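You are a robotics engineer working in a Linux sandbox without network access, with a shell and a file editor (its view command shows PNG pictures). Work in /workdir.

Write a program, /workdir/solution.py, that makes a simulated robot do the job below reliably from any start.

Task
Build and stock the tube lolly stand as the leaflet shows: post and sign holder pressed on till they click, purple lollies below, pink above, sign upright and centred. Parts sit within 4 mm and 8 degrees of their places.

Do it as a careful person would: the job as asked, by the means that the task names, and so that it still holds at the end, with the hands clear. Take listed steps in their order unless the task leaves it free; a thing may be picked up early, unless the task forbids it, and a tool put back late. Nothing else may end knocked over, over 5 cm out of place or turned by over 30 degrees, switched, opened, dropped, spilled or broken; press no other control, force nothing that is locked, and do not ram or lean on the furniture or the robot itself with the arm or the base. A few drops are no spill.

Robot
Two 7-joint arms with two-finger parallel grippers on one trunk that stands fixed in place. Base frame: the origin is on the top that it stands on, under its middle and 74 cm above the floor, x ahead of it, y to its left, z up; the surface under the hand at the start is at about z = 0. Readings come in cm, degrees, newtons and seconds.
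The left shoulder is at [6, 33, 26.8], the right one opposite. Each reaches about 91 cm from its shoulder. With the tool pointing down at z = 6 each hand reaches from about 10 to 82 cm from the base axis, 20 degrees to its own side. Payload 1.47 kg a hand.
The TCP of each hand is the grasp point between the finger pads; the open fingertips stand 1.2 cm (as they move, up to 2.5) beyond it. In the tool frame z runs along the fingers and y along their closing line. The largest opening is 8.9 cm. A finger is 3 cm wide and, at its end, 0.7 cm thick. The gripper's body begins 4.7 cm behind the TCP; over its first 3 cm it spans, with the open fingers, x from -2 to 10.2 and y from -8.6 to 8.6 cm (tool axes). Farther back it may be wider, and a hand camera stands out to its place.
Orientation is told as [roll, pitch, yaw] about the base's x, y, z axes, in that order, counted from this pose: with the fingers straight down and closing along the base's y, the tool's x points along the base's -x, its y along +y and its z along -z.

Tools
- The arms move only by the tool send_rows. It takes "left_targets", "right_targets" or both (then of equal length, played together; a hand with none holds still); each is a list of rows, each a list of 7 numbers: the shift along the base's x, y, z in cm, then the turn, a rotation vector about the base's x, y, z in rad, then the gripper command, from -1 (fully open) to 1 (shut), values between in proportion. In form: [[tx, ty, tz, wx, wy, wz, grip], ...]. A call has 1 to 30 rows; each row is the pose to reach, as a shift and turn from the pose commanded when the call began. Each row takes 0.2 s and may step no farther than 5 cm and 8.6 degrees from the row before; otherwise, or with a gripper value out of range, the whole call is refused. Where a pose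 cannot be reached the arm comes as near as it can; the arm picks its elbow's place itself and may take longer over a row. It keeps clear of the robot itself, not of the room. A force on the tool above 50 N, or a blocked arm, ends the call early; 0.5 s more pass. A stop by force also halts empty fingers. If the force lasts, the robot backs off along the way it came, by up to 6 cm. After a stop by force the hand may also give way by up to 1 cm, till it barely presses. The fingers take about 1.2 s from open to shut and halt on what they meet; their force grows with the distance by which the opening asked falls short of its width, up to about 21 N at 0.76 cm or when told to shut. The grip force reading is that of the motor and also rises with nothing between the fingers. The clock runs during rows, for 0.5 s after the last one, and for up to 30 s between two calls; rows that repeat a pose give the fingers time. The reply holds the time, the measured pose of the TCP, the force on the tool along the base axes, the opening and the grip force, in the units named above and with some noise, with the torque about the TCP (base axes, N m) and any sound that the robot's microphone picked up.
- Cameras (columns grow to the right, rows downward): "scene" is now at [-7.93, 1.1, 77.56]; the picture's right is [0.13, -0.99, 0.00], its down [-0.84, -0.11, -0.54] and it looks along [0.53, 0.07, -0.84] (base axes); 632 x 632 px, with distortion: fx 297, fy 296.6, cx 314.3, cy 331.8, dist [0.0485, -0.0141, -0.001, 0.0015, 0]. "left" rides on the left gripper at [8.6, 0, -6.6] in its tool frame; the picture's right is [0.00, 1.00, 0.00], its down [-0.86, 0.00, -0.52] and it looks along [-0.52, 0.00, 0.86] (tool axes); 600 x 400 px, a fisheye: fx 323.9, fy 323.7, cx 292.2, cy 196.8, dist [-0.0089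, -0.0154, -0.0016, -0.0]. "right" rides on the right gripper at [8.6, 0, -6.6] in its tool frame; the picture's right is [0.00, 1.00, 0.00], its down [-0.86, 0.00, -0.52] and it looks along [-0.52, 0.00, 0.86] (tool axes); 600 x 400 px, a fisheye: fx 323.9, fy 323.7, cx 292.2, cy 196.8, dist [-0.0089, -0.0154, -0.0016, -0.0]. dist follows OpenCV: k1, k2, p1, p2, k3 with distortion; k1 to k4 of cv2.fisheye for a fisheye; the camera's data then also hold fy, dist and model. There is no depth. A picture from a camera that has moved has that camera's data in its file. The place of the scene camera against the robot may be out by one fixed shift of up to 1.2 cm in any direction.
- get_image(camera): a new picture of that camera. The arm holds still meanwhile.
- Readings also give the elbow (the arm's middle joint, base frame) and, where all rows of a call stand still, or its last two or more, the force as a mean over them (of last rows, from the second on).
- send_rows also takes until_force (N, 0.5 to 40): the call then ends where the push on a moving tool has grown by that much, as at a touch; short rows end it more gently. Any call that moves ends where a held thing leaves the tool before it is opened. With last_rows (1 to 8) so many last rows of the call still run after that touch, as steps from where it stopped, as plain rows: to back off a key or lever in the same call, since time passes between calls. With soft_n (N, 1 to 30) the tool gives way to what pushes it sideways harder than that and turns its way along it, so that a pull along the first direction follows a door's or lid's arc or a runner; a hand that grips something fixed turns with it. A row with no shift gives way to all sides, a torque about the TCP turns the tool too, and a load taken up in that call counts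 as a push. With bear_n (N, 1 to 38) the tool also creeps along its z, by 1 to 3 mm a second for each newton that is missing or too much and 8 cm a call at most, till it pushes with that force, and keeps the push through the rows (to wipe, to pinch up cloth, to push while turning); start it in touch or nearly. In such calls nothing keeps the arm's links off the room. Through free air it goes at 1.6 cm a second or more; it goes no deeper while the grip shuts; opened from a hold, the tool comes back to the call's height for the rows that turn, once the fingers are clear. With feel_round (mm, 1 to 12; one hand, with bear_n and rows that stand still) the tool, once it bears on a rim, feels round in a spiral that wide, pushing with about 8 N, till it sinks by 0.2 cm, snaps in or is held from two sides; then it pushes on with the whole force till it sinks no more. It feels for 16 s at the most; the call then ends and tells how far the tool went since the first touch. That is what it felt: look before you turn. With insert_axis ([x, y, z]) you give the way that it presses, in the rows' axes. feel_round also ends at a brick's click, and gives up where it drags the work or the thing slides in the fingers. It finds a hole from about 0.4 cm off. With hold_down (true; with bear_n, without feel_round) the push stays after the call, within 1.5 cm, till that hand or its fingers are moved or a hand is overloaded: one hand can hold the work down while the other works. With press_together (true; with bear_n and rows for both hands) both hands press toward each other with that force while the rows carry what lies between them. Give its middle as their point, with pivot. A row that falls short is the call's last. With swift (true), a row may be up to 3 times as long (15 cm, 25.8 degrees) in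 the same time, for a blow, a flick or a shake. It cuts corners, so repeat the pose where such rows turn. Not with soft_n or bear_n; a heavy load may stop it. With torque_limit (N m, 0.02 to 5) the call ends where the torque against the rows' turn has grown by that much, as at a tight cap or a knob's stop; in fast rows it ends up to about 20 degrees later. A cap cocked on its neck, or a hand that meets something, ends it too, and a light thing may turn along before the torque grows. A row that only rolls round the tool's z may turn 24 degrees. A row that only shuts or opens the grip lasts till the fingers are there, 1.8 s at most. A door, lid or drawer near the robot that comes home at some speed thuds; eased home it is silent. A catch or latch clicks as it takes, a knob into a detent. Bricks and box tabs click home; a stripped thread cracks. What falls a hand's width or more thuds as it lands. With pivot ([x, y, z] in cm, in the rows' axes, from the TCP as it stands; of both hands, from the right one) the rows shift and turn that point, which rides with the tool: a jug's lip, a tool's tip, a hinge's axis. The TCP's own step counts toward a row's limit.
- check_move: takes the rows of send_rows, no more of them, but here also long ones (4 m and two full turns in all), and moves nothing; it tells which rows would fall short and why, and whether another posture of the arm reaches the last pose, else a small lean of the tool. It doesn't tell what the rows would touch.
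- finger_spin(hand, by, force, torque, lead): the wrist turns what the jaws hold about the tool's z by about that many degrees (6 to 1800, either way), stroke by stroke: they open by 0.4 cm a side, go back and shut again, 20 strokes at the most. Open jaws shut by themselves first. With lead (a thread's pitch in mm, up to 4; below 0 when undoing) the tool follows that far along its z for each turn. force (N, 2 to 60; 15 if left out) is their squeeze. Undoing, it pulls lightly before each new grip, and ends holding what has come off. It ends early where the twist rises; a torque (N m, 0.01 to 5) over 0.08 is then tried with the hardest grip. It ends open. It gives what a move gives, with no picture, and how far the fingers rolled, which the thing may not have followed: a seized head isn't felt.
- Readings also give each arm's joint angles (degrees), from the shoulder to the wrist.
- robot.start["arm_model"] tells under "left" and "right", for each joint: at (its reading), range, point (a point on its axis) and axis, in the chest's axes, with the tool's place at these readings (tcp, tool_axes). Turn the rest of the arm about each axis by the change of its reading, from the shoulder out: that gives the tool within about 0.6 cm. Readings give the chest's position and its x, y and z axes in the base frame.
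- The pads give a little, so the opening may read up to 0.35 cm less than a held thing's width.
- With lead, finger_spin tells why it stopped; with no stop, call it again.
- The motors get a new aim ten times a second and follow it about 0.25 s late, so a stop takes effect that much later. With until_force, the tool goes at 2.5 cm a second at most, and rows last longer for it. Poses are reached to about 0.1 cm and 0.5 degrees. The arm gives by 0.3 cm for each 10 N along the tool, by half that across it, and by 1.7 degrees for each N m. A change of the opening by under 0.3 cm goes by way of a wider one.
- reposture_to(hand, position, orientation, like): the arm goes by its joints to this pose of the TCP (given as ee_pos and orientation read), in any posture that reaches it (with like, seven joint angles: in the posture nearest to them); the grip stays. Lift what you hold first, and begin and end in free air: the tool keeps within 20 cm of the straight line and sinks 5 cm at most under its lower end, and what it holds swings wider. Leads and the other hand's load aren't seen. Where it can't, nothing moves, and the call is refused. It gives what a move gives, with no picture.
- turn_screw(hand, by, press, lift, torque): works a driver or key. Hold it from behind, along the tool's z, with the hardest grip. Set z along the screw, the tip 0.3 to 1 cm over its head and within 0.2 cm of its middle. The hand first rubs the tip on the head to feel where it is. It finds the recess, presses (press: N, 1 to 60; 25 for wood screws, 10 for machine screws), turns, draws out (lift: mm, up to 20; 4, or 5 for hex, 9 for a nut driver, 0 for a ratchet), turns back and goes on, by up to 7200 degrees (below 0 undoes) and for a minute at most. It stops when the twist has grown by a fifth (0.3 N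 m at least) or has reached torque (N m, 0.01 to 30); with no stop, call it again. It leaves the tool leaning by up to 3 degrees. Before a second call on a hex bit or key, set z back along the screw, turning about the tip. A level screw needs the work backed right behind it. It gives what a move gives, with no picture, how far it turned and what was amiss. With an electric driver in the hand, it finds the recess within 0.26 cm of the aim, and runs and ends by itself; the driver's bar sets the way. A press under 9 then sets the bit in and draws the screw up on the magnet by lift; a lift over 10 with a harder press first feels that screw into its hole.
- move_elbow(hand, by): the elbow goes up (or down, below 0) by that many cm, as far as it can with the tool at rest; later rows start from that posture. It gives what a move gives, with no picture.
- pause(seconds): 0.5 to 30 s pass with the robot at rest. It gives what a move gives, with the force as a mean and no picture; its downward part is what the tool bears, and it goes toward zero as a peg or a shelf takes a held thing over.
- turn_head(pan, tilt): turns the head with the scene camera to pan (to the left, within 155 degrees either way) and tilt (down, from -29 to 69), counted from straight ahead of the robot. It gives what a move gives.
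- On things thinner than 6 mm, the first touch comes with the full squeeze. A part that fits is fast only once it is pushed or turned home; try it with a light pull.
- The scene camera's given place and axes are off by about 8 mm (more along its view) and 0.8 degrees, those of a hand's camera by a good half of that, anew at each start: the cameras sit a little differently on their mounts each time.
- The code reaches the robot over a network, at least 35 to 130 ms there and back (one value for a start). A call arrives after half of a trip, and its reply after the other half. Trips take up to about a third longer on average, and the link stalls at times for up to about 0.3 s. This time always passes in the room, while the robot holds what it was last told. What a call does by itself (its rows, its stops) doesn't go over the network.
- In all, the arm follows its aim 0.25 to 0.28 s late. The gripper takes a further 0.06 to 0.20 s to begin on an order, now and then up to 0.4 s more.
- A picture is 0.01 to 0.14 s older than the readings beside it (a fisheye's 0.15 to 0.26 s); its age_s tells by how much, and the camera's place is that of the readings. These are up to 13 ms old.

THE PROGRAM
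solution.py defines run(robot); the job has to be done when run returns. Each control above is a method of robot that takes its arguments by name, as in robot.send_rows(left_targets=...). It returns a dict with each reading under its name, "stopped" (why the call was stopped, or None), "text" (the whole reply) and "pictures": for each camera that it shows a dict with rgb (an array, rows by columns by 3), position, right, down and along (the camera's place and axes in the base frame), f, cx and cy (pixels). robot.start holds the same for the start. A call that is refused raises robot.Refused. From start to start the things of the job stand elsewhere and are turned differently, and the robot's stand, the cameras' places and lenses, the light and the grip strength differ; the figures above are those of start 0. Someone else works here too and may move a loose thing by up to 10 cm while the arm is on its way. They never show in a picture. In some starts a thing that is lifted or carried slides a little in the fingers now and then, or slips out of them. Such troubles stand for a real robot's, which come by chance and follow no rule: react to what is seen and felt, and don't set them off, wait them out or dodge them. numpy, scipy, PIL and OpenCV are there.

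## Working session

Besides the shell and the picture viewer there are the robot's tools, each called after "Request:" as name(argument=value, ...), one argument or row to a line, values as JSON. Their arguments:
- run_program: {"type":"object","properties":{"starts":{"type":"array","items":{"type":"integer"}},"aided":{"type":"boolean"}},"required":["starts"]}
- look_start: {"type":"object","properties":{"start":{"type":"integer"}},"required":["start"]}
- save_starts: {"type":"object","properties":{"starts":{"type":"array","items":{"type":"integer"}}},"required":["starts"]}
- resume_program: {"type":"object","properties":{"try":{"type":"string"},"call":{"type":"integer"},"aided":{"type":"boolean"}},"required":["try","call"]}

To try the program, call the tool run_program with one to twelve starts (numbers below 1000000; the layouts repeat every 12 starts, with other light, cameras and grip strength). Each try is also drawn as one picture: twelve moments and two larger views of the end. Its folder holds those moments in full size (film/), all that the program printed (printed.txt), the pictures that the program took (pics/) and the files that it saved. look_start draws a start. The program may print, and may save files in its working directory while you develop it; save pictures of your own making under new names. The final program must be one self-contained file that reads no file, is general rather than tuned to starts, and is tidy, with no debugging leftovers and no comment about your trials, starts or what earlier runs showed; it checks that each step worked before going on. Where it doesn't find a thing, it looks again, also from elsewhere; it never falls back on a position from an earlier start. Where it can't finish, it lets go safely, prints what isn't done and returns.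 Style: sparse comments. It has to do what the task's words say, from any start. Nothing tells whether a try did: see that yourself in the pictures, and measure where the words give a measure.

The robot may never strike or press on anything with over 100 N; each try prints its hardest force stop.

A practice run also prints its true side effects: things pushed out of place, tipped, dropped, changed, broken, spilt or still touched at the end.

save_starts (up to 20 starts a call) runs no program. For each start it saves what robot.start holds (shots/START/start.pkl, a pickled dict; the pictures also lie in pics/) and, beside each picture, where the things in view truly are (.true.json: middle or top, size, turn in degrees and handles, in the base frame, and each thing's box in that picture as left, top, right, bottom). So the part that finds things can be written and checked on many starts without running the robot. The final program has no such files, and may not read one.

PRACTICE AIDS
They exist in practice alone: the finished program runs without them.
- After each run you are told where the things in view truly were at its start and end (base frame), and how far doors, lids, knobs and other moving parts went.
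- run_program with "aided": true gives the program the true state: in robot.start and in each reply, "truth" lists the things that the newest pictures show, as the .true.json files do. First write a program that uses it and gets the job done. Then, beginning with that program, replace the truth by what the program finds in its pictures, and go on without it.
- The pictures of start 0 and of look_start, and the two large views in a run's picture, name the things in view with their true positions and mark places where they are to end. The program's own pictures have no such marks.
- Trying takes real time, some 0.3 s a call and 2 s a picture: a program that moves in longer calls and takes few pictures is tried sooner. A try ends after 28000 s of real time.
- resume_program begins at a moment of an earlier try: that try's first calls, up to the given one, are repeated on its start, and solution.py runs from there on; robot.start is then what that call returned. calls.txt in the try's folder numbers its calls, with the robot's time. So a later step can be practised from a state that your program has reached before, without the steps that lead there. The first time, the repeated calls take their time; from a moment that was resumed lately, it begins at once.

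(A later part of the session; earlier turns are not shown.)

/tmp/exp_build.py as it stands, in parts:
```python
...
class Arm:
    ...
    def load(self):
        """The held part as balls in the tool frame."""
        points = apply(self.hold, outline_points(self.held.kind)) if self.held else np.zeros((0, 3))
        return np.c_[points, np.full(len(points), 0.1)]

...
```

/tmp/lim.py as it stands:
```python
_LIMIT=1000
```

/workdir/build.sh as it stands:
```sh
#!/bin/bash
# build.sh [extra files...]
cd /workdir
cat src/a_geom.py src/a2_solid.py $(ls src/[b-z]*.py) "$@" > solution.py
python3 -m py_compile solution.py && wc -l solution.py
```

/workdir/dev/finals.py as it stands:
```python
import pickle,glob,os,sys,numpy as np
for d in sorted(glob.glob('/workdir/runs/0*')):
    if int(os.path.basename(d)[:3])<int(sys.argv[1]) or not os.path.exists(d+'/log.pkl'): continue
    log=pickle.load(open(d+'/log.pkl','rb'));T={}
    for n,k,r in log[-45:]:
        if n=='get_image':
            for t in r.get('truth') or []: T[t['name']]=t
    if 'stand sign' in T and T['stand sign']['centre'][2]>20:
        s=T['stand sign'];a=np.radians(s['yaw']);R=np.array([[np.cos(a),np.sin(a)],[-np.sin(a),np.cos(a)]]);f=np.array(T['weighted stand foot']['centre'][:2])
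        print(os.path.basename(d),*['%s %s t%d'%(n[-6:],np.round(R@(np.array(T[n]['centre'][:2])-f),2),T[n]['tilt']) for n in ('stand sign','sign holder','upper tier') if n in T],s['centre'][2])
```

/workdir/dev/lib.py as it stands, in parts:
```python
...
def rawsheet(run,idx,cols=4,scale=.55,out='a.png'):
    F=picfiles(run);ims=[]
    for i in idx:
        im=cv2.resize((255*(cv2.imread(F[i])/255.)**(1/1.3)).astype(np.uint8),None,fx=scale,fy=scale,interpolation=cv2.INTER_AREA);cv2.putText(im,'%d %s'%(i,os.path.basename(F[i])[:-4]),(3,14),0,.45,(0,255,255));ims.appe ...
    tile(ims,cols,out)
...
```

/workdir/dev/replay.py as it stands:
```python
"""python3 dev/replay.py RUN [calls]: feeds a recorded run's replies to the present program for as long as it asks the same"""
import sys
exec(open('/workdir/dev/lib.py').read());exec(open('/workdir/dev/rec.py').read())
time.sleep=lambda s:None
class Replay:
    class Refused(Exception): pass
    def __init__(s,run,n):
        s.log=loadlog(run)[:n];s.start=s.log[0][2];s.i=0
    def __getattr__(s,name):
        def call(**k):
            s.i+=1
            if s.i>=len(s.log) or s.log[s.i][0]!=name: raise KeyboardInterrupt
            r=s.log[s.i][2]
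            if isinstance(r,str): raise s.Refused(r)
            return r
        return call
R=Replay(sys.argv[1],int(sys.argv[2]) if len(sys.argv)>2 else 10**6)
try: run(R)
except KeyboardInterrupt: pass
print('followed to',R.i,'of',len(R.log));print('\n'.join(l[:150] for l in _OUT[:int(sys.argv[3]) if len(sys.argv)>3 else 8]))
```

Request:
resume_program(
  try="035_start53",
  call=458,
  aided=true,
)

```text
start 53: the program ran to its end; ended at 1011 s after 19 calls; force stops 0; side effects: stand sign is still touched; picture: runs/037_start53/film.png
truly, at the start (base frame, cm): weighted stand foot middle [37.4, 5.3, 1.9], turned -82.0 degrees; upper tier middle [25.0, 24.3, 1.2], turned -92.0 degrees; stand sign middle [21.2, -15.0, 5.1], turned -91.0 degrees; purple tube lolly middle [46.1, 28.6, 4.0], turned 133.0 degrees; purple tube lolly middle [42.2, 22.3, 4.0], turned -62.0 degrees; purple tube lolly middle [34.3, 21.3, 4.0], turned 108.0 degrees; pink tube lolly middle [40.1, -9.1, 4.0], turned -176.0 degrees; pink tube lolly middle [34.5, -7.7, 4.0], turned 3.0 degrees; pink tube lolly middle [23.3, -3.9, 4.0], turned 44.0 degrees; pink tube lolly middle [25.3, -35.9, 4.0], turned -159.0 degrees; stand post middle [17.8, 10.2, 8.2], turned -77.0 degrees; sign holder middle [10.4, -5.2, 3.9], turned -163.0 degrees; leaflet middle [59.7, 9.2, 13.3], turned -91.0 degrees; grape lolly tray middle [33.0, 39.0, 1.1], turned -90.0 degrees; strawberry lolly tray middle [33.0, -25.0, 1.1], turned -90.0 degrees; sign rest middle [21.2, -15.0, 1.0], turned -91.0 degrees
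truly, at the end (base frame, cm): weighted stand foot middle [37.4, 5.3, 1.9], turned -82.0 degrees; upper tier middle [37.5, 5.3, 13.8], turned -82.0 degrees; stand sign middle [42.3, -13.4, 6.5], turned -116.0 degrees; purple tube lolly middle [31.0, 4.4, 5.8], turned 36.0 degrees; purple tube lolly middle [38.4, -1.2, 5.8], turned -86.0 degrees; purple tube lolly middle [44.0, 6.2, 5.8], turned -83.0 degrees; purple tube lolly middle [36.6, 11.8, 5.8], turned 86.0 degrees; pink tube lolly middle [40.7, 2.8, 17.0], turned -170.0 degrees; pink tube lolly middle [40.0, 8.6, 17.0], turned 178.0 degrees; pink tube lolly middle [35.0, 2.1, 17.0], turned -9.0 degrees; pink tube lolly middle [34.1, 7.8, 17.0], turned 14.0 degrees; stand post middle [37.4, 5.3, 9.4], turned -82.0 degrees; sign holder middle [37.5, 5.3, 19.0], turned 98.0 degrees; strawberry lolly tray middle [33.0, -25.0, 1.1], turned -90.0 degrees; sign rest middle [21.2, -15.0, 1.0], turned -91.0 degrees; leaflet middle [59.7, 9.2, 13.3], turned -91.0 degrees
2 0.6848492469749274 err[-0.01 -0.16  0.1   0.41  0.89] 90.89411708964037
over [ 0.04  0.67 -1.9 ] [7.2  0.07 0.15] 8.88 [0.1 0.6 0. ] [ 0.03  0.01 -0.01]
touch [ 0.01  0.69 -0.09] [ 6.86 -0.04 -0.04] 8.88 [0.3 0.8 0.1] [-0.03  0.02  0.  ]
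pushed [ 0.08 -0.14 -0.17] [ 6.86 -0.04 -0.04] 8.88 [ 0.  -0.7 -0.8] [-0.01  0.01  0.02]
rolled [-0.11 -0.25  0.33] [ 1.89 -0.05 -0.33] 8.88 [0.6 0.  0.1] [ 0.   -0.03  0.  ]
rolled [-0.05 -0.37  0.42] [-1.9  -0.14  0.16] 8.88 [0.1 0.  0.5] [-0.01  0.   -0.01]
shut [-0.06 -0.36  0.37] [-1.82 -0.14  0.06] 8.88 [0.7 0.3 0.9] [0.01 0.03 0.02]
up [-1.09 -0.37 -4.39] [-1.92 -0.14  0.06] 8.88 [ 0.   0.3 -0.7] [0.02 0.   0.03]
err[ 0.44 -0.32 -0.34 -0.75 13.55]
calls 20, real 20 s, cpu 1 s
```

```bash
cd /workdir && python3 - <<'E'
exec(open('/workdir/dev/lib.py').read())
rawsheet('037_start53',[-4,-3,-2,-1],2,.9)
log=pickle.load(open('runs/037_start53/log.pkl','rb'))
for n,k,r in log[-9:]: print(n,r['right_width'],r['right_grip_force'],[ (t['centre'],t['tilt']) for t in r.get('truth') or [] if 'stand sign' in t['name']])
E
```

```text
send_rows 8.88 0.1 [([42.5, -13.5, 1.3], 90)]
send_rows 8.88 0.0 [([42.2, -13.4, 1.3], 90)]
send_rows 8.88 0.2 [([42.2, -13.3, 1.4], 87)]Traceback (most recent call last):
  File "<stdin>", line 4, in <module>
KeyError: 'right_width'
```

View /workdir/pics/a.png

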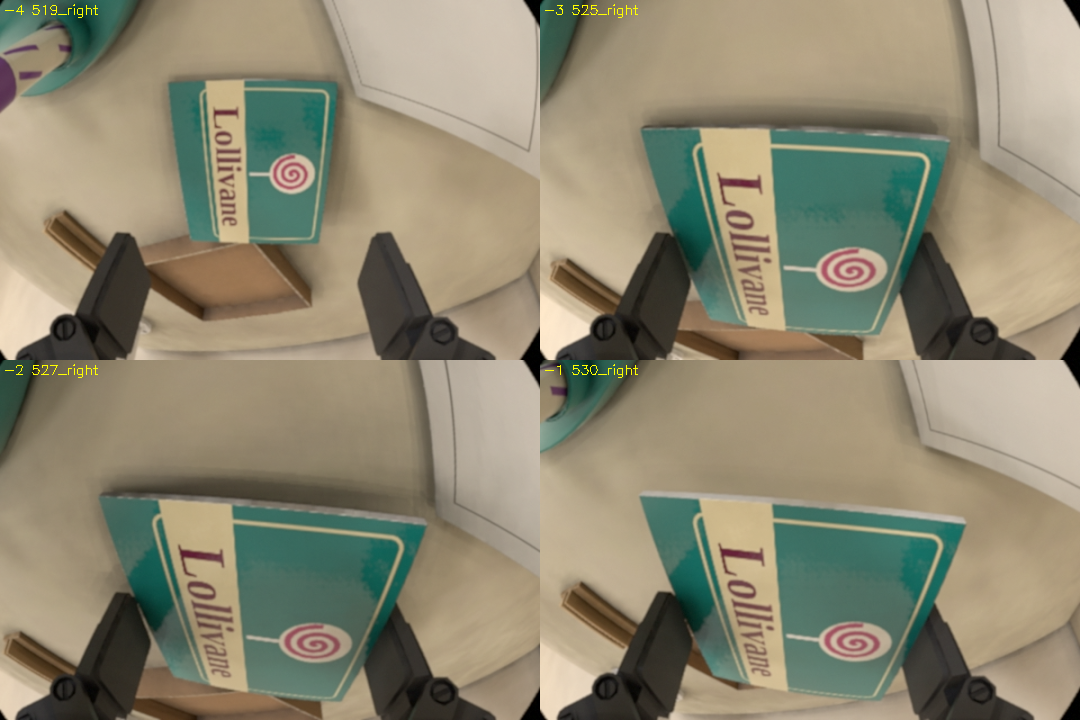

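```bash
cd /workdir && python3 - <<'E'
import pickle
log=pickle.load(open('runs/037_start53/log.pkl','rb'))
for n,k,r in log[-9:]: print(n,r.get('right_width'),r.get('right_grip_force'),[ (t['centre'],t['tilt'],t['foot_top_z']) for t in r.get('truth') or [] if 'stand sign' in t['name']],k.get('right_targets',[[0]])[-1][-1])
E
```

```text
send_rows 8.88 0.1 [([42.5, -13.5, 1.3], 90, [0.0, 2.5])] -0.9955056179775281
send_rows 8.88 0.0 [([42.2, -13.4, 1.3], 90, [0.0, 2.5])] -0.9955056179775281
send_rows 8.88 0.2 [([42.2, -13.3, 1.4], 87, [0.0, 2.7])] -0.9955056179775281
get_image None None [([42.2, -13.3, 1.4], 87, [0.0, 2.7])] 0
send_rows 8.88 0.0 [([42.2, -13.3, 1.7], 79, [0.0, 3.3])] -0.9955056179775281
get_image None None [([42.2, -13.3, 1.7], 79, [0.0, 3.3])] 0
send_rows 8.88 23.3 [([42.3, -13.3, 1.7], 79, [0.0, 3.3])] 1.0
send_rows 8.88 24.6 [([42.3, -13.4, 6.6], 79, [4.9, 8.2])] 1.0
get_image None None [([42.3, -13.4, 6.5], 79, [4.9, 8.2])] 0
```

```bash
cd /workdir
./build.sh dev/rec.py /tmp/lim.py
```

```text
1911 solution.py
```

Request:
run_program(
  starts=[74,75,76,77,78,79,80,81,82,83],
  aided=true,
)

```text
start 74: the program ran to its end; ended at 1002 s after 435 calls; force stops 0; side effects: none; picture: runs/038_start74/film.png
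truly, at the start (base frame, cm): weighted stand foot middle [35.1, 10.8, 1.9], turned -93.0 degrees; upper tier middle [24.6, 28.4, 1.2], turned -79.0 degrees; stand sign middle [22.2, -6.0, 5.1], turned -91.0 degrees; purple tube lolly middle [39.0, 24.0, 4.0], turned -86.0 degrees; purple tube lolly middle [12.8, 24.4, 4.0], turned -122.0 degrees; purple tube lolly middle [52.7, 31.3, 4.0], turned 41.0 degrees; purple tube lolly middle [44.7, 54.0, 4.0], turned 117.0 degrees; pink tube lolly middle [14.5, 0.4, 4.0], turned -29.0 degrees; pink tube lolly middle [15.5, -13.9, 4.0], turned 21.0 degrees; pink tube lolly middle [39.2, -9.5, 4.0], turned -131.0 degrees; pink tube lolly middle [23.5, -16.8, 4.0], turned -7.0 degrees; stand post middle [18.5, 15.8, 8.2], turned -94.0 degrees; sign holder middle [31.0, -3.1, 3.9], turned 98.0 degrees; leaflet middle [56.4, 4.4, 13.3], turned -90.0 degrees; grape lolly tray middle [33.0, 44.0, 1.1], turned -90.0 degrees; strawberry lolly tray middle [36.6, -17.4, 1.1], turned -104.0 degrees
truly, at the end (base frame, cm): weighted stand foot middle [35.1, 10.8, 1.9], turned -93.0 degrees; upper tier middle [35.1, 10.8, 13.8], turned 87.0 degrees; stand sign middle [35.3, 10.8, 25.8], turned -92.0 degrees; purple tube lolly middle [28.6, 11.1, 5.8], turned -119.0 degrees; purple tube lolly middle [34.8, 4.1, 5.8], turned -156.0 degrees; purple tube lolly middle [41.7, 10.4, 5.8], turned -82.0 degrees; purple tube lolly middle [35.5, 17.3, 5.8], turned 53.0 degrees; pink tube lolly middle [37.9, 7.7, 17.0], turned -77.0 degrees; pink tube lolly middle [32.4, 13.8, 17.0], turned -12.0 degrees; pink tube lolly middle [32.0, 8.1, 17.0], turned -134.0 degrees; pink tube lolly middle [38.2, 13.5, 17.0], turned 96.0 degrees; stand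 post middle [35.1, 10.8, 9.4], turned -93.0 degrees; sign holder middle [35.1, 10.8, 19.0], turned 88.0 degrees; grape lolly tray middle [33.0, 44.0, 1.1], turned -90.0 degrees; strawberry lolly tray middle [36.6, -17.4, 1.1], turned -104.0 degrees
The stand is built and stocked.
calls 436, real 1196 s, cpu 212 s

start 75: the program ran to its end; ended at 939 s after 412 calls; force stops 0; side effects: none; picture: runs/038_start75/film.png
truly, at the start (base frame, cm): weighted stand foot middle [36.8, 5.2, 1.9], turned -97.0 degrees; upper tier middle [17.5, 23.2, 1.2], turned 96.0 degrees; stand sign middle [16.3, -14.7, 5.1], turned -63.0 degrees; purple tube lolly middle [54.4, 40.1, 4.0], turned -158.0 degrees; purple tube lolly middle [15.2, 13.3, 4.0], turned 74.0 degrees; purple tube lolly middle [31.8, 32.2, 4.4], turned -62.0 degrees; purple tube lolly middle [33.9, 19.6, 4.0], turned 64.0 degrees; pink tube lolly middle [50.0, -23.4, 4.0], turned 96.0 degrees; pink tube lolly middle [45.5, -28.9, 4.0], turned -65.0 degrees; pink tube lolly middle [37.4, -10.2, 4.0], turned 164.0 degrees; pink tube lolly middle [33.7, -16.1, 4.0], turned -132.0 degrees; stand post middle [21.8, 6.5, 8.2], turned -91.0 degrees; sign holder middle [14.3, -4.8, 3.9], turned 36.0 degrees; leaflet middle [59.2, 3.5, 13.3], turned -94.0 degrees; grape lolly tray middle [37.3, 30.8, 1.1], turned -89.0 degrees; parts block middle [21.8, 3.0, 1.3], turned -91.0 degrees
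truly, at the end (base frame, cm): weighted stand foot middle [36.8, 5.2, 1.9], turned -97.0 degrees; upper tier middle [36.9, 5.2, 13.8], turned 84.0 degrees; stand sign middle [37.1, 5.3, 25.8], turned -97.0 degrees; purple tube lolly middle [36.1, -1.3, 5.8], turned 90.0 degrees; purple tube lolly middle [30.2, 6.0, 5.8], turned 21.0 degrees; purple tube lolly middle [43.4, 4.3, 5.8], turned -99.0 degrees; purple tube lolly middle [37.7, 11.7, 5.8], turned 117.0 degrees; pink tube lolly middle [40.1, 7.8, 17.0], turned -150.0 degrees; pink tube lolly middle [33.7, 2.7, 17.0], turned -70.0 degrees; pink tube lolly middle [34.3, 8.4, 17.0], turned 159.0 degrees; pink tube lolly middle [39.4, 2.0, 17.0], turned 145.0 degrees; stand post middle [36.8, 5.2, 9.4], turned -97.0 degrees; sign holder middle [36.9, 5.2, 19.0], turned 83.0 degrees; grape lolly tray middle [37.3, 30.8, 1.1], turned -89.0 degrees; strawberry lolly tray middle [33.0, -30.0, 1.1], turned -90.0 degrees
The stand is built and stocked.
calls 413, real 1096 s, cpu 165 s

start 76: the program ran to its end; ended at 889 s after 410 calls; force stops 0; side effects: none; picture: runs/038_start76/film.png
truly, at the start (base frame, cm): weighted stand foot middle [34.1, 5.9, 1.9], turned -92.0 degrees; upper tier middle [17.0, 18.2, 1.2], turned 78.0 degrees; stand sign middle [24.7, -12.5, 5.1], turned -104.0 degrees; purple tube lolly middle [30.1, 20.1, 4.0], turned -30.0 degrees; purple tube lolly middle [42.7, 18.6, 4.0], turned 75.0 degrees; purple tube lolly middle [22.9, 31.2, 4.0], turned 60.0 degrees; purple tube lolly middle [46.5, 34.2, 4.4], turned 64.0 degrees; pink tube lolly middle [37.9, -9.8, 4.0], turned 22.0 degrees; pink tube lolly middle [17.8, -15.4, 4.0], turned -168.0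 degrees; pink tube lolly middle [6.3, -22.3, 4.0], turned -104.0 degrees; pink tube lolly middle [39.5, -16.0, 4.0], turned -118.0 degrees; stand post middle [17.0, 4.8, 8.2], turned -99.0 degrees; sign holder middle [47.1, -14.0, 3.9], turned -41.0 degrees; leaflet middle [61.6, -7.7, 13.3], turned -90.0 degrees; grape lolly tray middle [41.8, 32.3, 1.1], turned -84.0 degrees; sign rest middle [24.7, -12.5, 1.0], turned -104.0 degrees
truly, at the end (base frame, cm): weighted stand foot middle [34.1, 5.9, 1.9], turned -92.0 degrees; upper tier middle [34.1, 5.9, 13.8], turned 88.0 degrees; stand sign middle [34.0, 5.9, 25.8], turned -91.0 degrees; purple tube lolly middle [34.2, 12.5, 5.8], turned -32.0 degrees; purple tube lolly middle [33.9, -0.7, 5.8], turned 34.0 degrees; purple tube lolly middle [40.7, 5.8, 5.8], turned 29.0 degrees; purple tube lolly middle [27.5, 6.1, 5.8], turned 17.0 degrees; pink tube lolly middle [36.9, 3.0, 17.0], turned -56.0 degrees; pink tube lolly middle [31.3, 8.9, 17.0], turned 175.0 degrees; pink tube lolly middle [37.1, 8.8, 17.0], turned 179.0 degrees; pink tube lolly middle [31.1, 3.1, 17.0], turned 165.0 degrees; stand post middle [34.1, 5.9, 9.4], turned -91.0 degrees; sign holder middle [34.1, 5.9, 19.0], turned -91.0 degrees; grape lolly tray middle [41.8, 32.3, 1.1], turned -84.0 degrees; strawberry lolly tray middle [33.0, -30.0, 1.1], turned -90.0 degrees
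The stand is built and stocked.
calls 411, real 1075 s, cpu 167 s

start 77: the program ran to its end; ended at 988 s after 435 calls; force stops 0; side effects: none; picture: runs/038_start77/film.png
truly, at the start (base frame, cm): weighted stand foot middle [37.4, 5.3, 1.9], turned -82.0 degrees; upper tier middle [25.0, 24.3, 1.2], turned -92.0 degrees; stand sign middle [21.2, -15.0, 5.1], turned -91.0 degrees; purple tube lolly middle [46.1, 28.6, 4.0], turned 133.0 degrees; purple tube lolly middle [8.8, 19.1, 4.0], turned -125.0 degrees; purple tube lolly middle [42.2, 22.3, 4.0], turned -62.0 degrees; purple tube lolly middle [34.3, 21.3, 4.0], turned 108.0 degrees; pink tube lolly middle [40.1, -9.1, 4.0], turned -176.0 degrees; pink tube lolly middle [34.5, -7.7, 4.0], turned 3.0 degrees; pink tube lolly middle [23.3, -3.9, 4.0], turned 44.0 degrees; pink tube lolly middle [25.2, -35.9, 4.0], turned -159.0 degrees; stand post middle [17.8, 10.2, 8.2], turned -77.0 degrees; sign holder middle [10.4, -5.2, 3.9], turned -163.0 degrees; leaflet middle [59.7, 9.2, 13.3], turned -91.0 degrees; strawberry lolly tray middle [33.0, -25.0, 1.1], turned -90.0 degrees; grape lolly tray middle [33.0, 39.0, 1.1], turned -90.0 degrees
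truly, at the end (base frame, cm): weighted stand foot middle [37.4, 5.3, 1.9], turned -82.0 degrees; upper tier middle [37.4, 5.3, 13.8], turned 98.0 degrees; stand sign middle [37.4, 5.4, 25.8], turned -82.0 degrees; purple tube lolly middle [31.0, 4.3, 5.8], turned 36.0 degrees; purple tube lolly middle [38.4, -1.2, 5.8], turned -87.0 degrees; purple tube lolly middle [44.0, 6.2, 5.8], turned -84.0 degrees; purple tube lolly middle [36.5, 11.9, 5.8], turned 85.0 degrees; pink tube lolly middle [40.7, 2.9, 17.0], turned -171.0 degrees; pink tube lolly middle [34.1, 7.8, 17.0], turned 116.0 degrees; pink tube lolly middle [35.0, 2.1, 17.0], turned -7.0 degrees; pink tube lolly middle [40.0, 8.6, 17.0], turned -106.0 degrees; stand post middle [37.4, 5.3, 9.4], turned -82.0 degrees; sign holder middle [37.4, 5.3, 19.0], turned 98.0 degrees; grape lolly tray middle [33.0, 39.0, 1.1], turned -90.0 degrees; strawberry lolly tray middle [33.0, -25.0, 1.1], turned -90.0 degrees; leaflet middle [59.7, 9.2, 13.3], turned -91.0 degrees
Setback: the fingers met something on their way to the tier part.
The stand is built and stocked.
calls 436, real 1155 s, cpu 199 s

start 78: the program ran to its end; ended at 923 s after 416 calls; force stops 0; side effects: none; picture: runs/038_start78/film.png
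truly, at the start (base frame, cm): weighted stand foot middle [35.7, 1.4, 1.9], turned 94.0 degrees; upper tier middle [35.9, 19.0, 1.2], turned -86.0 degrees; stand sign middle [19.9, -8.0, 5.1], turned -85.0 degrees; purple tube lolly middle [25.0, 27.0, 4.0], turned 69.0 degrees; purple tube lolly middle [13.2, 25.9, 4.0], turned -121.0 degrees; purple tube lolly middle [45.0, 31.3, 4.0], turned 2.0 degrees; purple tube lolly middle [20.5, 42.7, 4.0], turned 96.0 degrees; pink tube lolly middle [22.9, -19.1, 4.0], turned -123.0 degrees; pink tube lolly middle [44.1, -14.5, 4.0], turned -27.0 degrees; pink tube lolly middle [49.3, -31.6, 4.0], turned 40.0 degrees; pink tube lolly middle [10.8, -2.9, 4.0], turned -123.0 degrees; stand post middle [18.9, 9.7, 8.2], turned -71.0 degrees; sign holder middle [23.2, 17.9, 3.9], turned -82.0 degrees; leaflet middle [58.5, 3.2, 13.3], turned -92.0 degrees; grape lolly tray middle [33.0, 39.0, 1.1], turned -90.0 degrees; sign rest middle [19.9, -8.0, 1.0], turned -85.0 degrees
truly, at the end (base frame, cm): weighted stand foot middle [35.7, 1.4, 1.9], turned 94.0 degrees; upper tier middle [35.7, 1.4, 13.8], turned 93.0 degrees; stand sign middle [35.7, 1.3, 25.8], turned -86.0 degrees; purple tube lolly middle [29.2, 0.9, 5.8], turned 13.0 degrees; purple tube lolly middle [36.1, -5.1, 5.8], turned 123.0 degrees; purple tube lolly middle [35.3, 8.0, 5.8], turned -39.0 degrees; purple tube lolly middle [42.4, 1.8, 5.8], turned 10.0 degrees; pink tube lolly middle [38.5, 4.5, 17.0], turned -74.0 degrees; pink tube lolly middle [33.0, -1.6, 17.0], turned -53.0 degrees; pink tube lolly middle [38.8, -1.3, 17.0], turned 13.0 degrees; pink tube lolly middle [32.6, 4.2, 17.0], turned -131.0 degrees; stand post middle [35.7, 1.4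, 9.4], turned -87.0 degrees; sign holder middle [35.7, 1.4, 19.0], turned -86.0 degrees; grape lolly tray middle [33.0, 39.0, 1.1], turned -90.0 degrees; strawberry lolly tray middle [33.0, -25.0, 1.1], turned -90.0 degrees
The stand is built and stocked.
calls 417, real 1103 s, cpu 178 s

start 79: the program ran to its end; ended at 1345 s after 573 calls; force stops 0; side effects: none; picture: runs/038_start79/film.png
truly, at the start (base frame, cm): weighted stand foot middle [39.5, 4.4, 1.9], turned -3.0 degrees; upper tier middle [38.0, 22.4, 1.2], turned 177.0 degrees; stand sign middle [13.3, 2.7, 5.1], turned -98.0 degrees; purple tube lolly middle [39.2, 38.0, 4.4], turned 35.0 degrees; purple tube lolly middle [51.6, 37.8, 4.0], turned 59.0 degrees; purple tube lolly middle [9.9, 25.6, 4.0], turned -162.0 degrees; purple tube lolly middle [32.0, 54.0, 4.0], turned -80.0 degrees; pink tube lolly middle [20.8, -11.9, 4.0], turned 109.0 degrees; pink tube lolly middle [27.2, 1.0, 4.0], turned 80.0 degrees; pink tube lolly middle [14.9, -13.5, 4.0], turned -56.0 degrees; pink tube lolly middle [27.4, -12.5, 4.0], turned -94.0 degrees; stand post middle [16.8, 20.1, 8.2], turned -60.0 degrees; sign holder middle [24.3, 8.5, 1.7], turned -58.0 degrees; grape lolly tray middle [35.8, 39.4, 1.1], turned -91.0 degrees; strawberry lolly tray middle [33.0, -25.0, 1.1], turned -90.0 degrees; gumball refill box middle [57.0, 79.0, 5.0], turned -98.0 degrees
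truly, at the end (base frame, cm): weighted stand foot middle [39.4, 4.5, 1.9], turned -3.0 degrees; upper tier middle [38.0, 22.4, 1.2], turned 177.0 degrees; stand sign middle [13.3, 2.7, 5.1], turned -98.0 degrees; purple tube lolly middle [32.8, 4.8, 5.8], turned 62.0 degrees; purple tube lolly middle [39.1, -2.2, 5.8], turned -35.0 degrees; purple tube lolly middle [46.0, 4.2, 5.8], turned -29.0 degrees; purple tube lolly middle [39.8, 11.0, 5.8], turned -148.0 degrees; pink tube lolly middle [20.8, -11.9, 4.0], turned 109.0 degrees; pink tube lolly middle [27.2, 1.0, 4.0], turned 80.0 degrees; pink tube lolly middle [14.9, -13.5, 4.0], turned -56.0 degrees; pink tube lolly middle [27.4, -12.5, 4.0], turned -94.0 degrees; stand post middle [39.4, 4.5, 9.4], turned -5.0 degrees; sign holder middle [24.3, 8.5, 1.7], turned -58.0 degrees; grape lolly tray middle [35.8, 39.4, 1.1], turned -91.0 degrees; strawberry lolly tray middle [33.0, -25.0, 1.1], turned -90.0 degrees
Setback: the post slipped out of the fingers.
Setback: the fingers met something on their way to the post part.
Setback: the fingers met something on their way to the post part.
Setback: the post part did not come free.
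Setback: the post part is not where it was.
Setback: the post part is not where it was.
Setback: no post part was found.
Setback: the fingers shut to 2.6 cm on the post part.
Setback: the fingers met something on their way to the post part.
Setback: the post part could not be put down.
Not done: post, tier, holder, pink, pink, pink, pink, sign
calls 574, real 1490 s, cpu 301 s

start 80: the program ran to its end; ended at 1084 s after 443 calls; force stops 0; side effects: none; picture: runs/038_start80/film.png
truly, at the start (base frame, cm): weighted stand foot middle [39.3, -5.7, 1.9], turned -86.0 degrees; upper tier middle [13.4, 19.2, 1.2], turned -12.0 degrees; stand sign middle [11.6, -14.1, 5.1], turned -86.0 degrees; purple tube lolly middle [42.3, 7.1, 4.0], turned 139.0 degrees; purple tube lolly middle [51.9, 38.3, 4.0], turned 41.0 degrees; purple tube lolly middle [44.1, 14.4, 4.0], turned 100.0 degrees; purple tube lolly middle [37.1, 7.5, 4.0], turned -16.0 degrees; pink tube lolly middle [24.9, -11.7, 4.0], turned -74.0 degrees; pink tube lolly middle [32.8, -22.7, 4.0], turned -56.0 degrees; pink tube lolly middle [37.1, -51.0, 4.0], turned -114.0 degrees; pink tube lolly middle [21.8, -38.3, 4.0], turned -151.0 degrees; stand post middle [20.1, 6.1, 8.2], turned -129.0 degrees; sign holder middle [22.5, -17.6, 3.9], turned -73.0 degrees; leaflet middle [61.4, -8.1, 13.3], turned -91.0 degrees; strawberry lolly tray middle [33.0, -35.0, 1.1], turned -90.0 degrees; parts block middle [17.9, 3.3, 1.3], turned -129.0 degrees
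truly, at the end (base frame, cm): weighted stand foot middle [39.3, -5.7, 1.9], turned -86.0 degrees; upper tier middle [39.3, -5.7, 13.8], turned 94.0 degrees; stand sign middle [39.4, -5.7, 25.8], turned -86.0 degrees; purple tube lolly middle [39.7, -12.3, 5.8], turned 113.0 degrees; purple tube lolly middle [32.7, -6.1, 5.8], turned -63.0 degrees; purple tube lolly middle [38.9, 0.9, 5.8], turned 89.0 degrees; purple tube lolly middle [45.9, -5.2, 5.8], turned -27.0 degrees; pink tube lolly middle [42.4, -8.4, 17.0], turned -179.0 degrees; pink tube lolly middle [42.0, -2.6, 17.0], turned 1.0 degrees; pink tube lolly middle [36.6, -8.8, 17.0], turned -66.0 degrees; pink tube lolly middle [36.2, -2.9, 17.0], turned 19.0 degrees; stand post middle [39.3, -5.7, 9.4], turned -87.0 degrees; sign holder middle [39.3, -5.6, 19.0], turned -87.0 degrees; strawberry lolly tray middle [33.0, -35.0, 1.1], turned -90.0 degrees; grape lolly tray middle [33.0, 29.0, 1.1], turned -90.0 degrees; leaflet middle [61.4, -8.1, 13.3], turned -91.0 degrees
Setback: the pink slipped out of the fingers.
The stand is built and stocked.
calls 444, real 1240 s, cpu 212 s

start 81: the program ran to its end; ended at 950 s after 432 calls; force stops 0; side effects: none; picture: runs/038_start81/film.png
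truly, at the start (base frame, cm): weighted stand foot middle [33.6, 3.1, 1.9], turned -90.0 degrees; upper tier middle [15.6, 17.6, 1.2], turned -59.0 degrees; stand sign middle [16.0, -13.9, 5.1], turned -76.0 degrees; purple tube lolly middle [28.3, 44.9, 4.0], turned 146.0 degrees; purple tube lolly middle [16.4, 36.4, 4.0], turned -135.0 degrees; purple tube lolly middle [8.1, 43.8, 4.0], turned 160.0 degrees; purple tube lolly middle [27.0, 22.1, 4.0], turned -43.0 degrees; pink tube lolly middle [20.1, -4.1, 4.0], turned -31.0 degrees; pink tube lolly middle [24.1, -17.3, 4.0], turned 42.0 degrees; pink tube lolly middle [4.7, -15.8, 4.0], turned -3.0 degrees; pink tube lolly middle [29.2, -33.9, 4.4], turned 150.0 degrees; stand post middle [13.0, 4.2, 8.2], turned -90.0 degrees; sign holder middle [29.4, -15.8, 3.9], turned 163.0 degrees; leaflet middle [55.6, -1.6, 13.3], turned -89.0 degrees; grape lolly tray middle [28.0, 34.0, 1.1], turned -90.0 degrees; strawberry lolly tray middle [34.5, -34.0, 1.1], turned -120.0 degrees
truly, at the end (base frame, cm): weighted stand foot middle [33.6, 3.1, 1.9], turned -90.0 degrees; upper tier middle [33.6, 3.1, 13.8], turned -91.0 degrees; stand sign middle [33.6, 3.0, 25.8], turned -90.0 degrees; purple tube lolly middle [33.7, 9.6, 5.8], turned 26.0 degrees; purple tube lolly middle [40.3, 3.0, 5.8], turned 135.0 degrees; purple tube lolly middle [33.7, -3.6, 5.8], turned 85.0 degrees; purple tube lolly middle [27.0, 3.1, 5.8], turned -73.0 degrees; pink tube lolly middle [30.7, 6.0, 17.0], turned 42.0 degrees; pink tube lolly middle [36.5, 0.1, 17.0], turned -20.0 degrees; pink tube lolly middle [36.6, 5.9, 17.0], turned 11.0 degrees; pink tube lolly middle [30.7, 0.3, 17.0], turned -179.0 degrees; stand post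 middle [33.6, 3.1, 9.4], turned -91.0 degrees; sign holder middle [33.6, 3.0, 19.0], turned -90.0 degrees; strawberry lolly tray middle [34.5, -34.0, 1.1], turned -120.0 degrees; grape lolly tray middle [28.0, 34.0, 1.1], turned -90.0 degrees
The stand is built and stocked.
calls 433, real 1130 s, cpu 177 s

start 82: the program ran to its end; ended at 865 s after 393 calls; force stops 0; side effects: none; picture: runs/038_start82/film.png
truly, at the start (base frame, cm): weighted stand foot middle [40.5, 1.0, 1.9], turned 0.0 degrees; upper tier middle [36.4, 20.7, 1.2], turned -93.0 degrees; stand sign middle [21.9, -12.3, 5.1], turned -84.0 degrees; purple tube lolly middle [20.3, 27.3, 4.0], turned 2.0 degrees; purple tube lolly middle [25.9, 23.5, 4.0], turned -78.0 degrees; purple tube lolly middle [45.8, 37.4, 4.0], turned 176.0 degrees; purple tube lolly middle [22.8, 49.9, 4.0], turned 73.0 degrees; pink tube lolly middle [31.1, -17.7, 4.0], turned 175.0 degrees; pink tube lolly middle [44.0, -13.2, 4.0], turned 102.0 degrees; pink tube lolly middle [27.7, -6.3, 4.0], turned -20.0 degrees; pink tube lolly middle [44.5, -31.1, 4.0], turned -41.0 degrees; stand post middle [22.6, 9.7, 8.2], turned -109.0 degrees; sign holder middle [13.7, 18.4, 3.9], turned -149.0 degrees; leaflet middle [61.4, 5.7, 13.3], turned -90.0 degrees; grape lolly tray middle [33.0, 39.0, 1.1], turned -90.0 degrees; parts block middle [21.5, 6.4, 1.3], turned -109.0 degrees
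truly, at the end (base frame, cm): weighted stand foot middle [40.5, 1.0, 1.9], turned 0.0 degrees; upper tier middle [40.5, 1.0, 13.8], turned -179.0 degrees; stand sign middle [40.6, 0.9, 25.8], turned 0.0 degrees; purple tube lolly middle [40.5, -5.6, 5.8], turned -27.0 degrees; purple tube lolly middle [47.1, 1.0, 5.8], turned -123.0 degrees; purple tube lolly middle [34.0, 1.0, 5.8], turned 130.0 degrees; purple tube lolly middle [40.5, 7.7, 5.8], turned -1.0 degrees; pink tube lolly middle [43.4, 4.0, 17.0], turned -148.0 degrees; pink tube lolly middle [43.5, -1.9, 17.0], turned 72.0 degrees; pink tube lolly middle [37.6, 3.8, 17.0], turned 97.0 degrees; pink tube lolly middle [37.7, -1.9, 17.0], turned 19.0 degrees; stand post middle [40.5, 1.0, 9.4], turned 0.0 degrees; sign holder middle [40.5, 1.0, 19.0], turned -180.0 degrees; grape lolly tray middle [33.0, 39.0, 1.1], turned -90.0 degrees; strawberry lolly tray middle [33.9, -25.5, 1.1], turned -86.0 degrees
The stand is built and stocked.
calls 394, real 1063 s, cpu 160 s

start 83: the program ran to its end; ended at 879 s after 400 calls; force stops 0; side effects: none; picture: runs/038_start83/film.png
truly, at the start (base frame, cm): weighted stand foot middle [35.3, 7.7, 1.9], turned -81.0 degrees; upper tier middle [14.6, 21.5, 1.2], turned 3.0 degrees; stand sign middle [23.2, -9.7, 5.1], turned -93.0 degrees; purple tube lolly middle [21.5, 40.1, 4.0], turned -33.0 degrees; purple tube lolly middle [34.6, 49.5, 4.0], turned -44.0 degrees; purple tube lolly middle [44.2, 20.9, 4.0], turned -128.0 degrees; purple tube lolly middle [33.1, 27.9, 4.0], turned -94.0 degrees; pink tube lolly middle [41.4, -16.4, 4.0], turned 129.0 degrees; pink tube lolly middle [41.4, -31.5, 4.4], turned -46.0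 degrees; pink tube lolly middle [14.6, -19.5, 4.0], turned -55.0 degrees; pink tube lolly middle [29.7, -10.7, 4.0], turned 81.0 degrees; stand post middle [16.2, 9.1, 8.2], turned -84.0 degrees; sign holder middle [13.2, -10.4, 3.9], turned 172.0 degrees; leaflet middle [59.7, -1.0, 13.3], turned -94.0 degrees; grape lolly tray middle [33.0, 39.0, 1.1], turned -90.0 degrees; sign rest middle [23.2, -9.7, 1.0], turned -93.0 degrees
truly, at the end (base frame, cm): weighted stand foot middle [35.3, 7.7, 1.9], turned -81.0 degrees; upper tier middle [35.4, 7.7, 13.8], turned -82.0 degrees; stand sign middle [35.4, 7.8, 25.8], turned -81.0 degrees; purple tube lolly middle [36.3, 1.1, 5.8], turned -99.0 degrees; purple tube lolly middle [28.9, 6.8, 5.8], turned 175.0 degrees; purple tube lolly middle [41.9, 8.7, 5.8], turned -135.0 degrees; purple tube lolly middle [34.4, 14.3, 5.8], turned -131.0 degrees; pink tube lolly middle [32.9, 4.4, 17.0], turned 137.0 degrees; pink tube lolly middle [32.1, 10.2, 17.0], turned 113.0 degrees; pink tube lolly middle [37.9, 11.0, 17.0], turned -17.0 degrees; pink tube lolly middle [38.7, 5.2, 17.0], turned 57.0 degrees; stand post middle [35.3, 7.7, 9.4], turned -81.0 degrees; sign holder middle [35.4, 7.7, 19.0], turned 99.0 degrees; strawberry lolly tray middle [36.4, -27.9, 1.1], turned -98.0 degrees; grape lolly tray middle [33.0, 39.0, 1.1], turned -90.0 degrees
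The stand is built and stocked.
calls 401, real 1115 s, cpu 181 s
```

```bash
cd /workdir; python3 dev/finals.py 038; awk '/PICK post/{f=1} f' runs/038_start79/dev.txt | cut -c1-190 | head -90
```

```text
038_start74 d sign [-0.01  0.2 ] t2 holder [0. 0.] t0 r tier [0. 0.] t0 25.8
038_start75 d sign [-0.14  0.29] t2 holder [-0.01  0.1 ] t0 r tier [-0.01  0.1 ] t0 25.8
038_start76 d sign [ 0.  -0.1] t0 holder [0. 0.] t0 r tier [0. 0.] t0 25.8
038_start77 d sign [-0.1   0.01] t0 holder [0. 0.] t0 r tier [0. 0.] t0 25.8
038_start78 d sign [ 0.1  -0.01] t0 holder [0. 0.] t0 r tier [0. 0.] t0 25.8
038_start80 d sign [0.01 0.1 ] t1 holder [-0.1   0.01] t1 r tier [0. 0.] t0 25.8
038_start81 d sign [ 0.1 -0. ] t1 holder [ 0.1 -0. ] t1 r tier [0. 0.] t0 25.8
038_start82 d sign [ 0.1 -0.1] t1 holder [0. 0.] t1 r tier [0. 0.] t0 25.8
038_start83 d sign [-0.08  0.11] t0 holder [0.02 0.1 ] t0 r tier [0.02 0.1 ] t0 25.8
 123 PICK post right [16.79 20.14  0.8 ] lean 0 cost 5.5 pitch 0
 137    hover err[-0.02  0.02 -0.05 -0.52  0.  ] sup [0.59 0.64 0.61] n 412
 140    picked True w 0.85
 143 PICK purple left [ 9.77 25.69  0.  ] lean 0 cost 12.4 pitch 30
 150    hover err[ 0.04 -0.03  0.    0.    0.  ] sup [0.85] n 57
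 153    picked True w 2.13
 157    base foot err[-0.1   0.11  0.    0.08  0.  ] sup [0.52] n520 moved 0.00 0.0
 157    hold  err[-0.04 -0.05 -0.05  0.    1.22] sup [0.73] n116 tip moved [-0.15 -0.06  0.08] swing -1.2
 159    push True off [ 0.05 -0.09 -0.  ] F [-1.1  0.7  3.1]
 162    placed True seat err[-0.11 -0.03  0.    0.    0.  ] sup [0.66] n118
 164   [send_rows ['heard: thud', 'stopped in row 8 (right hand): the held thing left the tool']]
 165   ! place the post slipped out of the fingers
 198 STOCK 13 views; edges [-52.  67.  66.] 
 198       post  [39.41  3.54  0.8 ] lean 0 err[ -0.09  -0.86  -1.35 -10.23   0.  ]
 198       holder  [22.18 11.79  1.13] lean 81 err[-0.1   0.02  0.05 -4.15 -0.25]
 198       missing [] empty 8
 198 PICK post left [39.41  3.54  0.8 ] lean 0 cost 8.4 pitch 0
 209   [send_rows ['heard: snap']]
 211   ! pick the fingers met something on their way to the post part
 250 STOCK 13 views; edges [-52.  67.  66.] 
 250       post  [39.65  4.05  0.8 ] lean 0 err[  0.15  -0.35  -1.25 -34.8    0.  ]
 250       holder  [22.18 11.79  1.13] lean 81 err[-0.1   0.02  0.05 -4.15 -0.25]
 250       missing [] empty 8
 250 PICK post left [39.65  4.05  0.8 ] lean 0 cost 0.3 pitch 0
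 262   ! pick the fingers met something on their way to the post part
 295 STOCK 13 views; edges [-52.  67.  66.] 
 295       holder  [22.18 11.79  1.13] lean 81 err[-0.1   0.02  0.05 -4.15 -0.25]
 295       missing [] empty 8
 295 PICK post left [39.4   4.43  1.81] lean 0 cost 0.2 pitch 0
 305    hover err[-0.09  0.09 -0.24  1.56  0.  ] sup [0.36 0.51 0.39] n 308
 310   ! pick the post part did not come free
 350 STOCK 13 views; edges [-52.  67.  66.] 
 350       holder  [22.18 11.79  1.13] lean 81 err[-0.1   0.02  0.05 -4.15 -0.25]
 350       missing [] empty 8
 350 PICK post left [39.39  4.49  1.8 ] lean 0 cost 0.9 pitch 0
 357   ! pick the post part is not where it was
 391 STOCK 13 views; edges [-52.  67.  66.] 
 391       holder  [22.18 11.79  1.13] lean 81 err[-0.1   0.02  0.05 -4.15 -0.25]
 391       missing [] empty 8
 391 PICK post right [39.41  4.55  1.96] lean 0 cost 1.7 pitch 0
 398   ! pick the post part is not where it was
 428 STOCK 13 views; edges [-52.  67.  66.] 
 428       holder  [22.18 11.79  1.13] lean 81 err[-0.1   0.02  0.05 -4.15 -0.25]
 428       missing ['post'] empty 8
 456 STOCK 13 views; edges [-52.  67.  66.] 
 456       post  [39.5   3.58  0.8 ] lean 0 err[ -0.    -0.82  -1.25 -13.57   0.  ]
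 456       holder  [22.18 11.79  1.13] lean 81 err[-0.1   0.02  0.05 -4.15 -0.25]
 456       missing [] empty 8
 456 PICK post left [39.5   3.58  0.8 ] lean 0 cost 11.5 pitch 15
 467    hover err[-0.13 -0.02 -1.25  7.54  0.  ] sup [0.25 0.36 0.28] n 331
 471   ! pick the fingers shut to 2.6 cm on the post part
 510 STOCK 13 views; edges [-52.  67.  66.] 
 510       post  [39.61  4.08  0.8 ] lean 0 err[  0.11  -0.32  -1.25 -38.36   0.  ]
 510       holder  [22.18 11.79  1.13] lean 81 err[-0.1   0.02  0.05 -4.15 -0.25]
 510       missing [] empty 8
 510 PICK post right [39.61  4.08  0.8 ] lean 0 cost 1.6 pitch 0
 522   ! pick the fingers met something on their way to the post part
 555 STOCK 13 views; edges [-52.  67.  66.] 
 555       holder  [22.18 11.79  1.13] lean 81 err[-0.1   0.02  0.05 -4.15 -0.25]
 555       missing [] empty 8
 555 PICK post left [39.4   4.54  1.94] lean 0 cost 3.3 pitch 30
 565    hover err[-0.09  0.12 -0.11 -2.83  0.  ] sup [0.57 0.72 0.74] n 371
 568   [send_rows ['heard: pop']]
 568    picked True w 0.84
 568    placed False  err[-0.1   0.18  3.33 -2.95  0.41] sup [0.44 0.65 0.52] n367
 568    placed False  err[-0.1   0.18  3.33 -2.95  0.41] sup [0.44 0.65 0.52] n367
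 568    placed False  err[-0.1   0.18  3.33 -2.95  0.41] sup [0.44 0.65 0.52] n367
 569   [send_rows ['heard: snap']]
```

```bash
cd /workdir && awk '/PICK sign/{f=1} f' runs/038_start75/dev.txt | cut -c1-170; grep -A8 "PICK tier" runs/038_start77/dev.txt | cut -c1-170 | head -8
```

```text
 338 PICK sign left [ 16.19 -14.72   0.6 ] lean 0 cost 1.6 pitch 0
 355    hover err[-0.03  0.03  0.    0.2   0.  ] sup [0.7  0.72 0.  ] n 519
 358    picked True w 0.29
 365    base foot err[ 0.04 -0.01  0.    0.06  0.  ] sup [0.61 0.46] n307 moved 0.00 0.0
 365    base tier err[-0.06 -0.01 -0.   -0.94  0.  ] sup [0.31 0.34] n439 moved 0.00 0.0
 365    hold  err[-0.   -0.08  0.1  -0.06  0.47] sup [0.31 0.81] n596 tip moved [ 0.13 -0.07 -0.08] swing 0.0
 368    push True off [ 0.04 -0.02  0.06] F [-0.7  0.7  3.8]
 374    signfit err[-0.19  0.07 -0.03 -0.79  0.74] [ 0.19 -0.05  4.42] 2.7 [0.83]
 374       slot err[-0.09  0.03 -0.01  0.06  0.  ]
 374    placed True seat err[-0.26 -0.11  0.05  0.06 -2.  ] sup [0.83] n278
 412 STOCK 13 views; edges [-56.5  61.   66. ] 
 412       sign seated [36.84  5.19 21.35] lean 0 err[-0.26 -0.11  0.05  0.06 -2.  ]
 412       tray  [37.3  30.54  0.  ] lean 0 err[-0.   -0.26  0.    0.07  0.  ]
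 412       missing [] empty 0
 176 PICK tier left [24.98 24.28  0.  ] lean 0 cost 1.9 pitch 15
 187   ! pick the fingers met something on their way to the tier part
 218 STOCK 13 views; edges [-52.   66.5  66. ] 
 218       missing [] empty 7
 218 PICK tier left [26.18 18.69  0.  ] lean 0 cost 1.7 pitch 0
 225    hover err[0.03 0.   0.   0.13 0.  ] sup [0.67] n 510
 228    picked True w 1.99
 234    base foot err[0.01 0.06 0.   0.05 0.  ] sup [0.56 0.46] n422 moved 0.00 0.0
```

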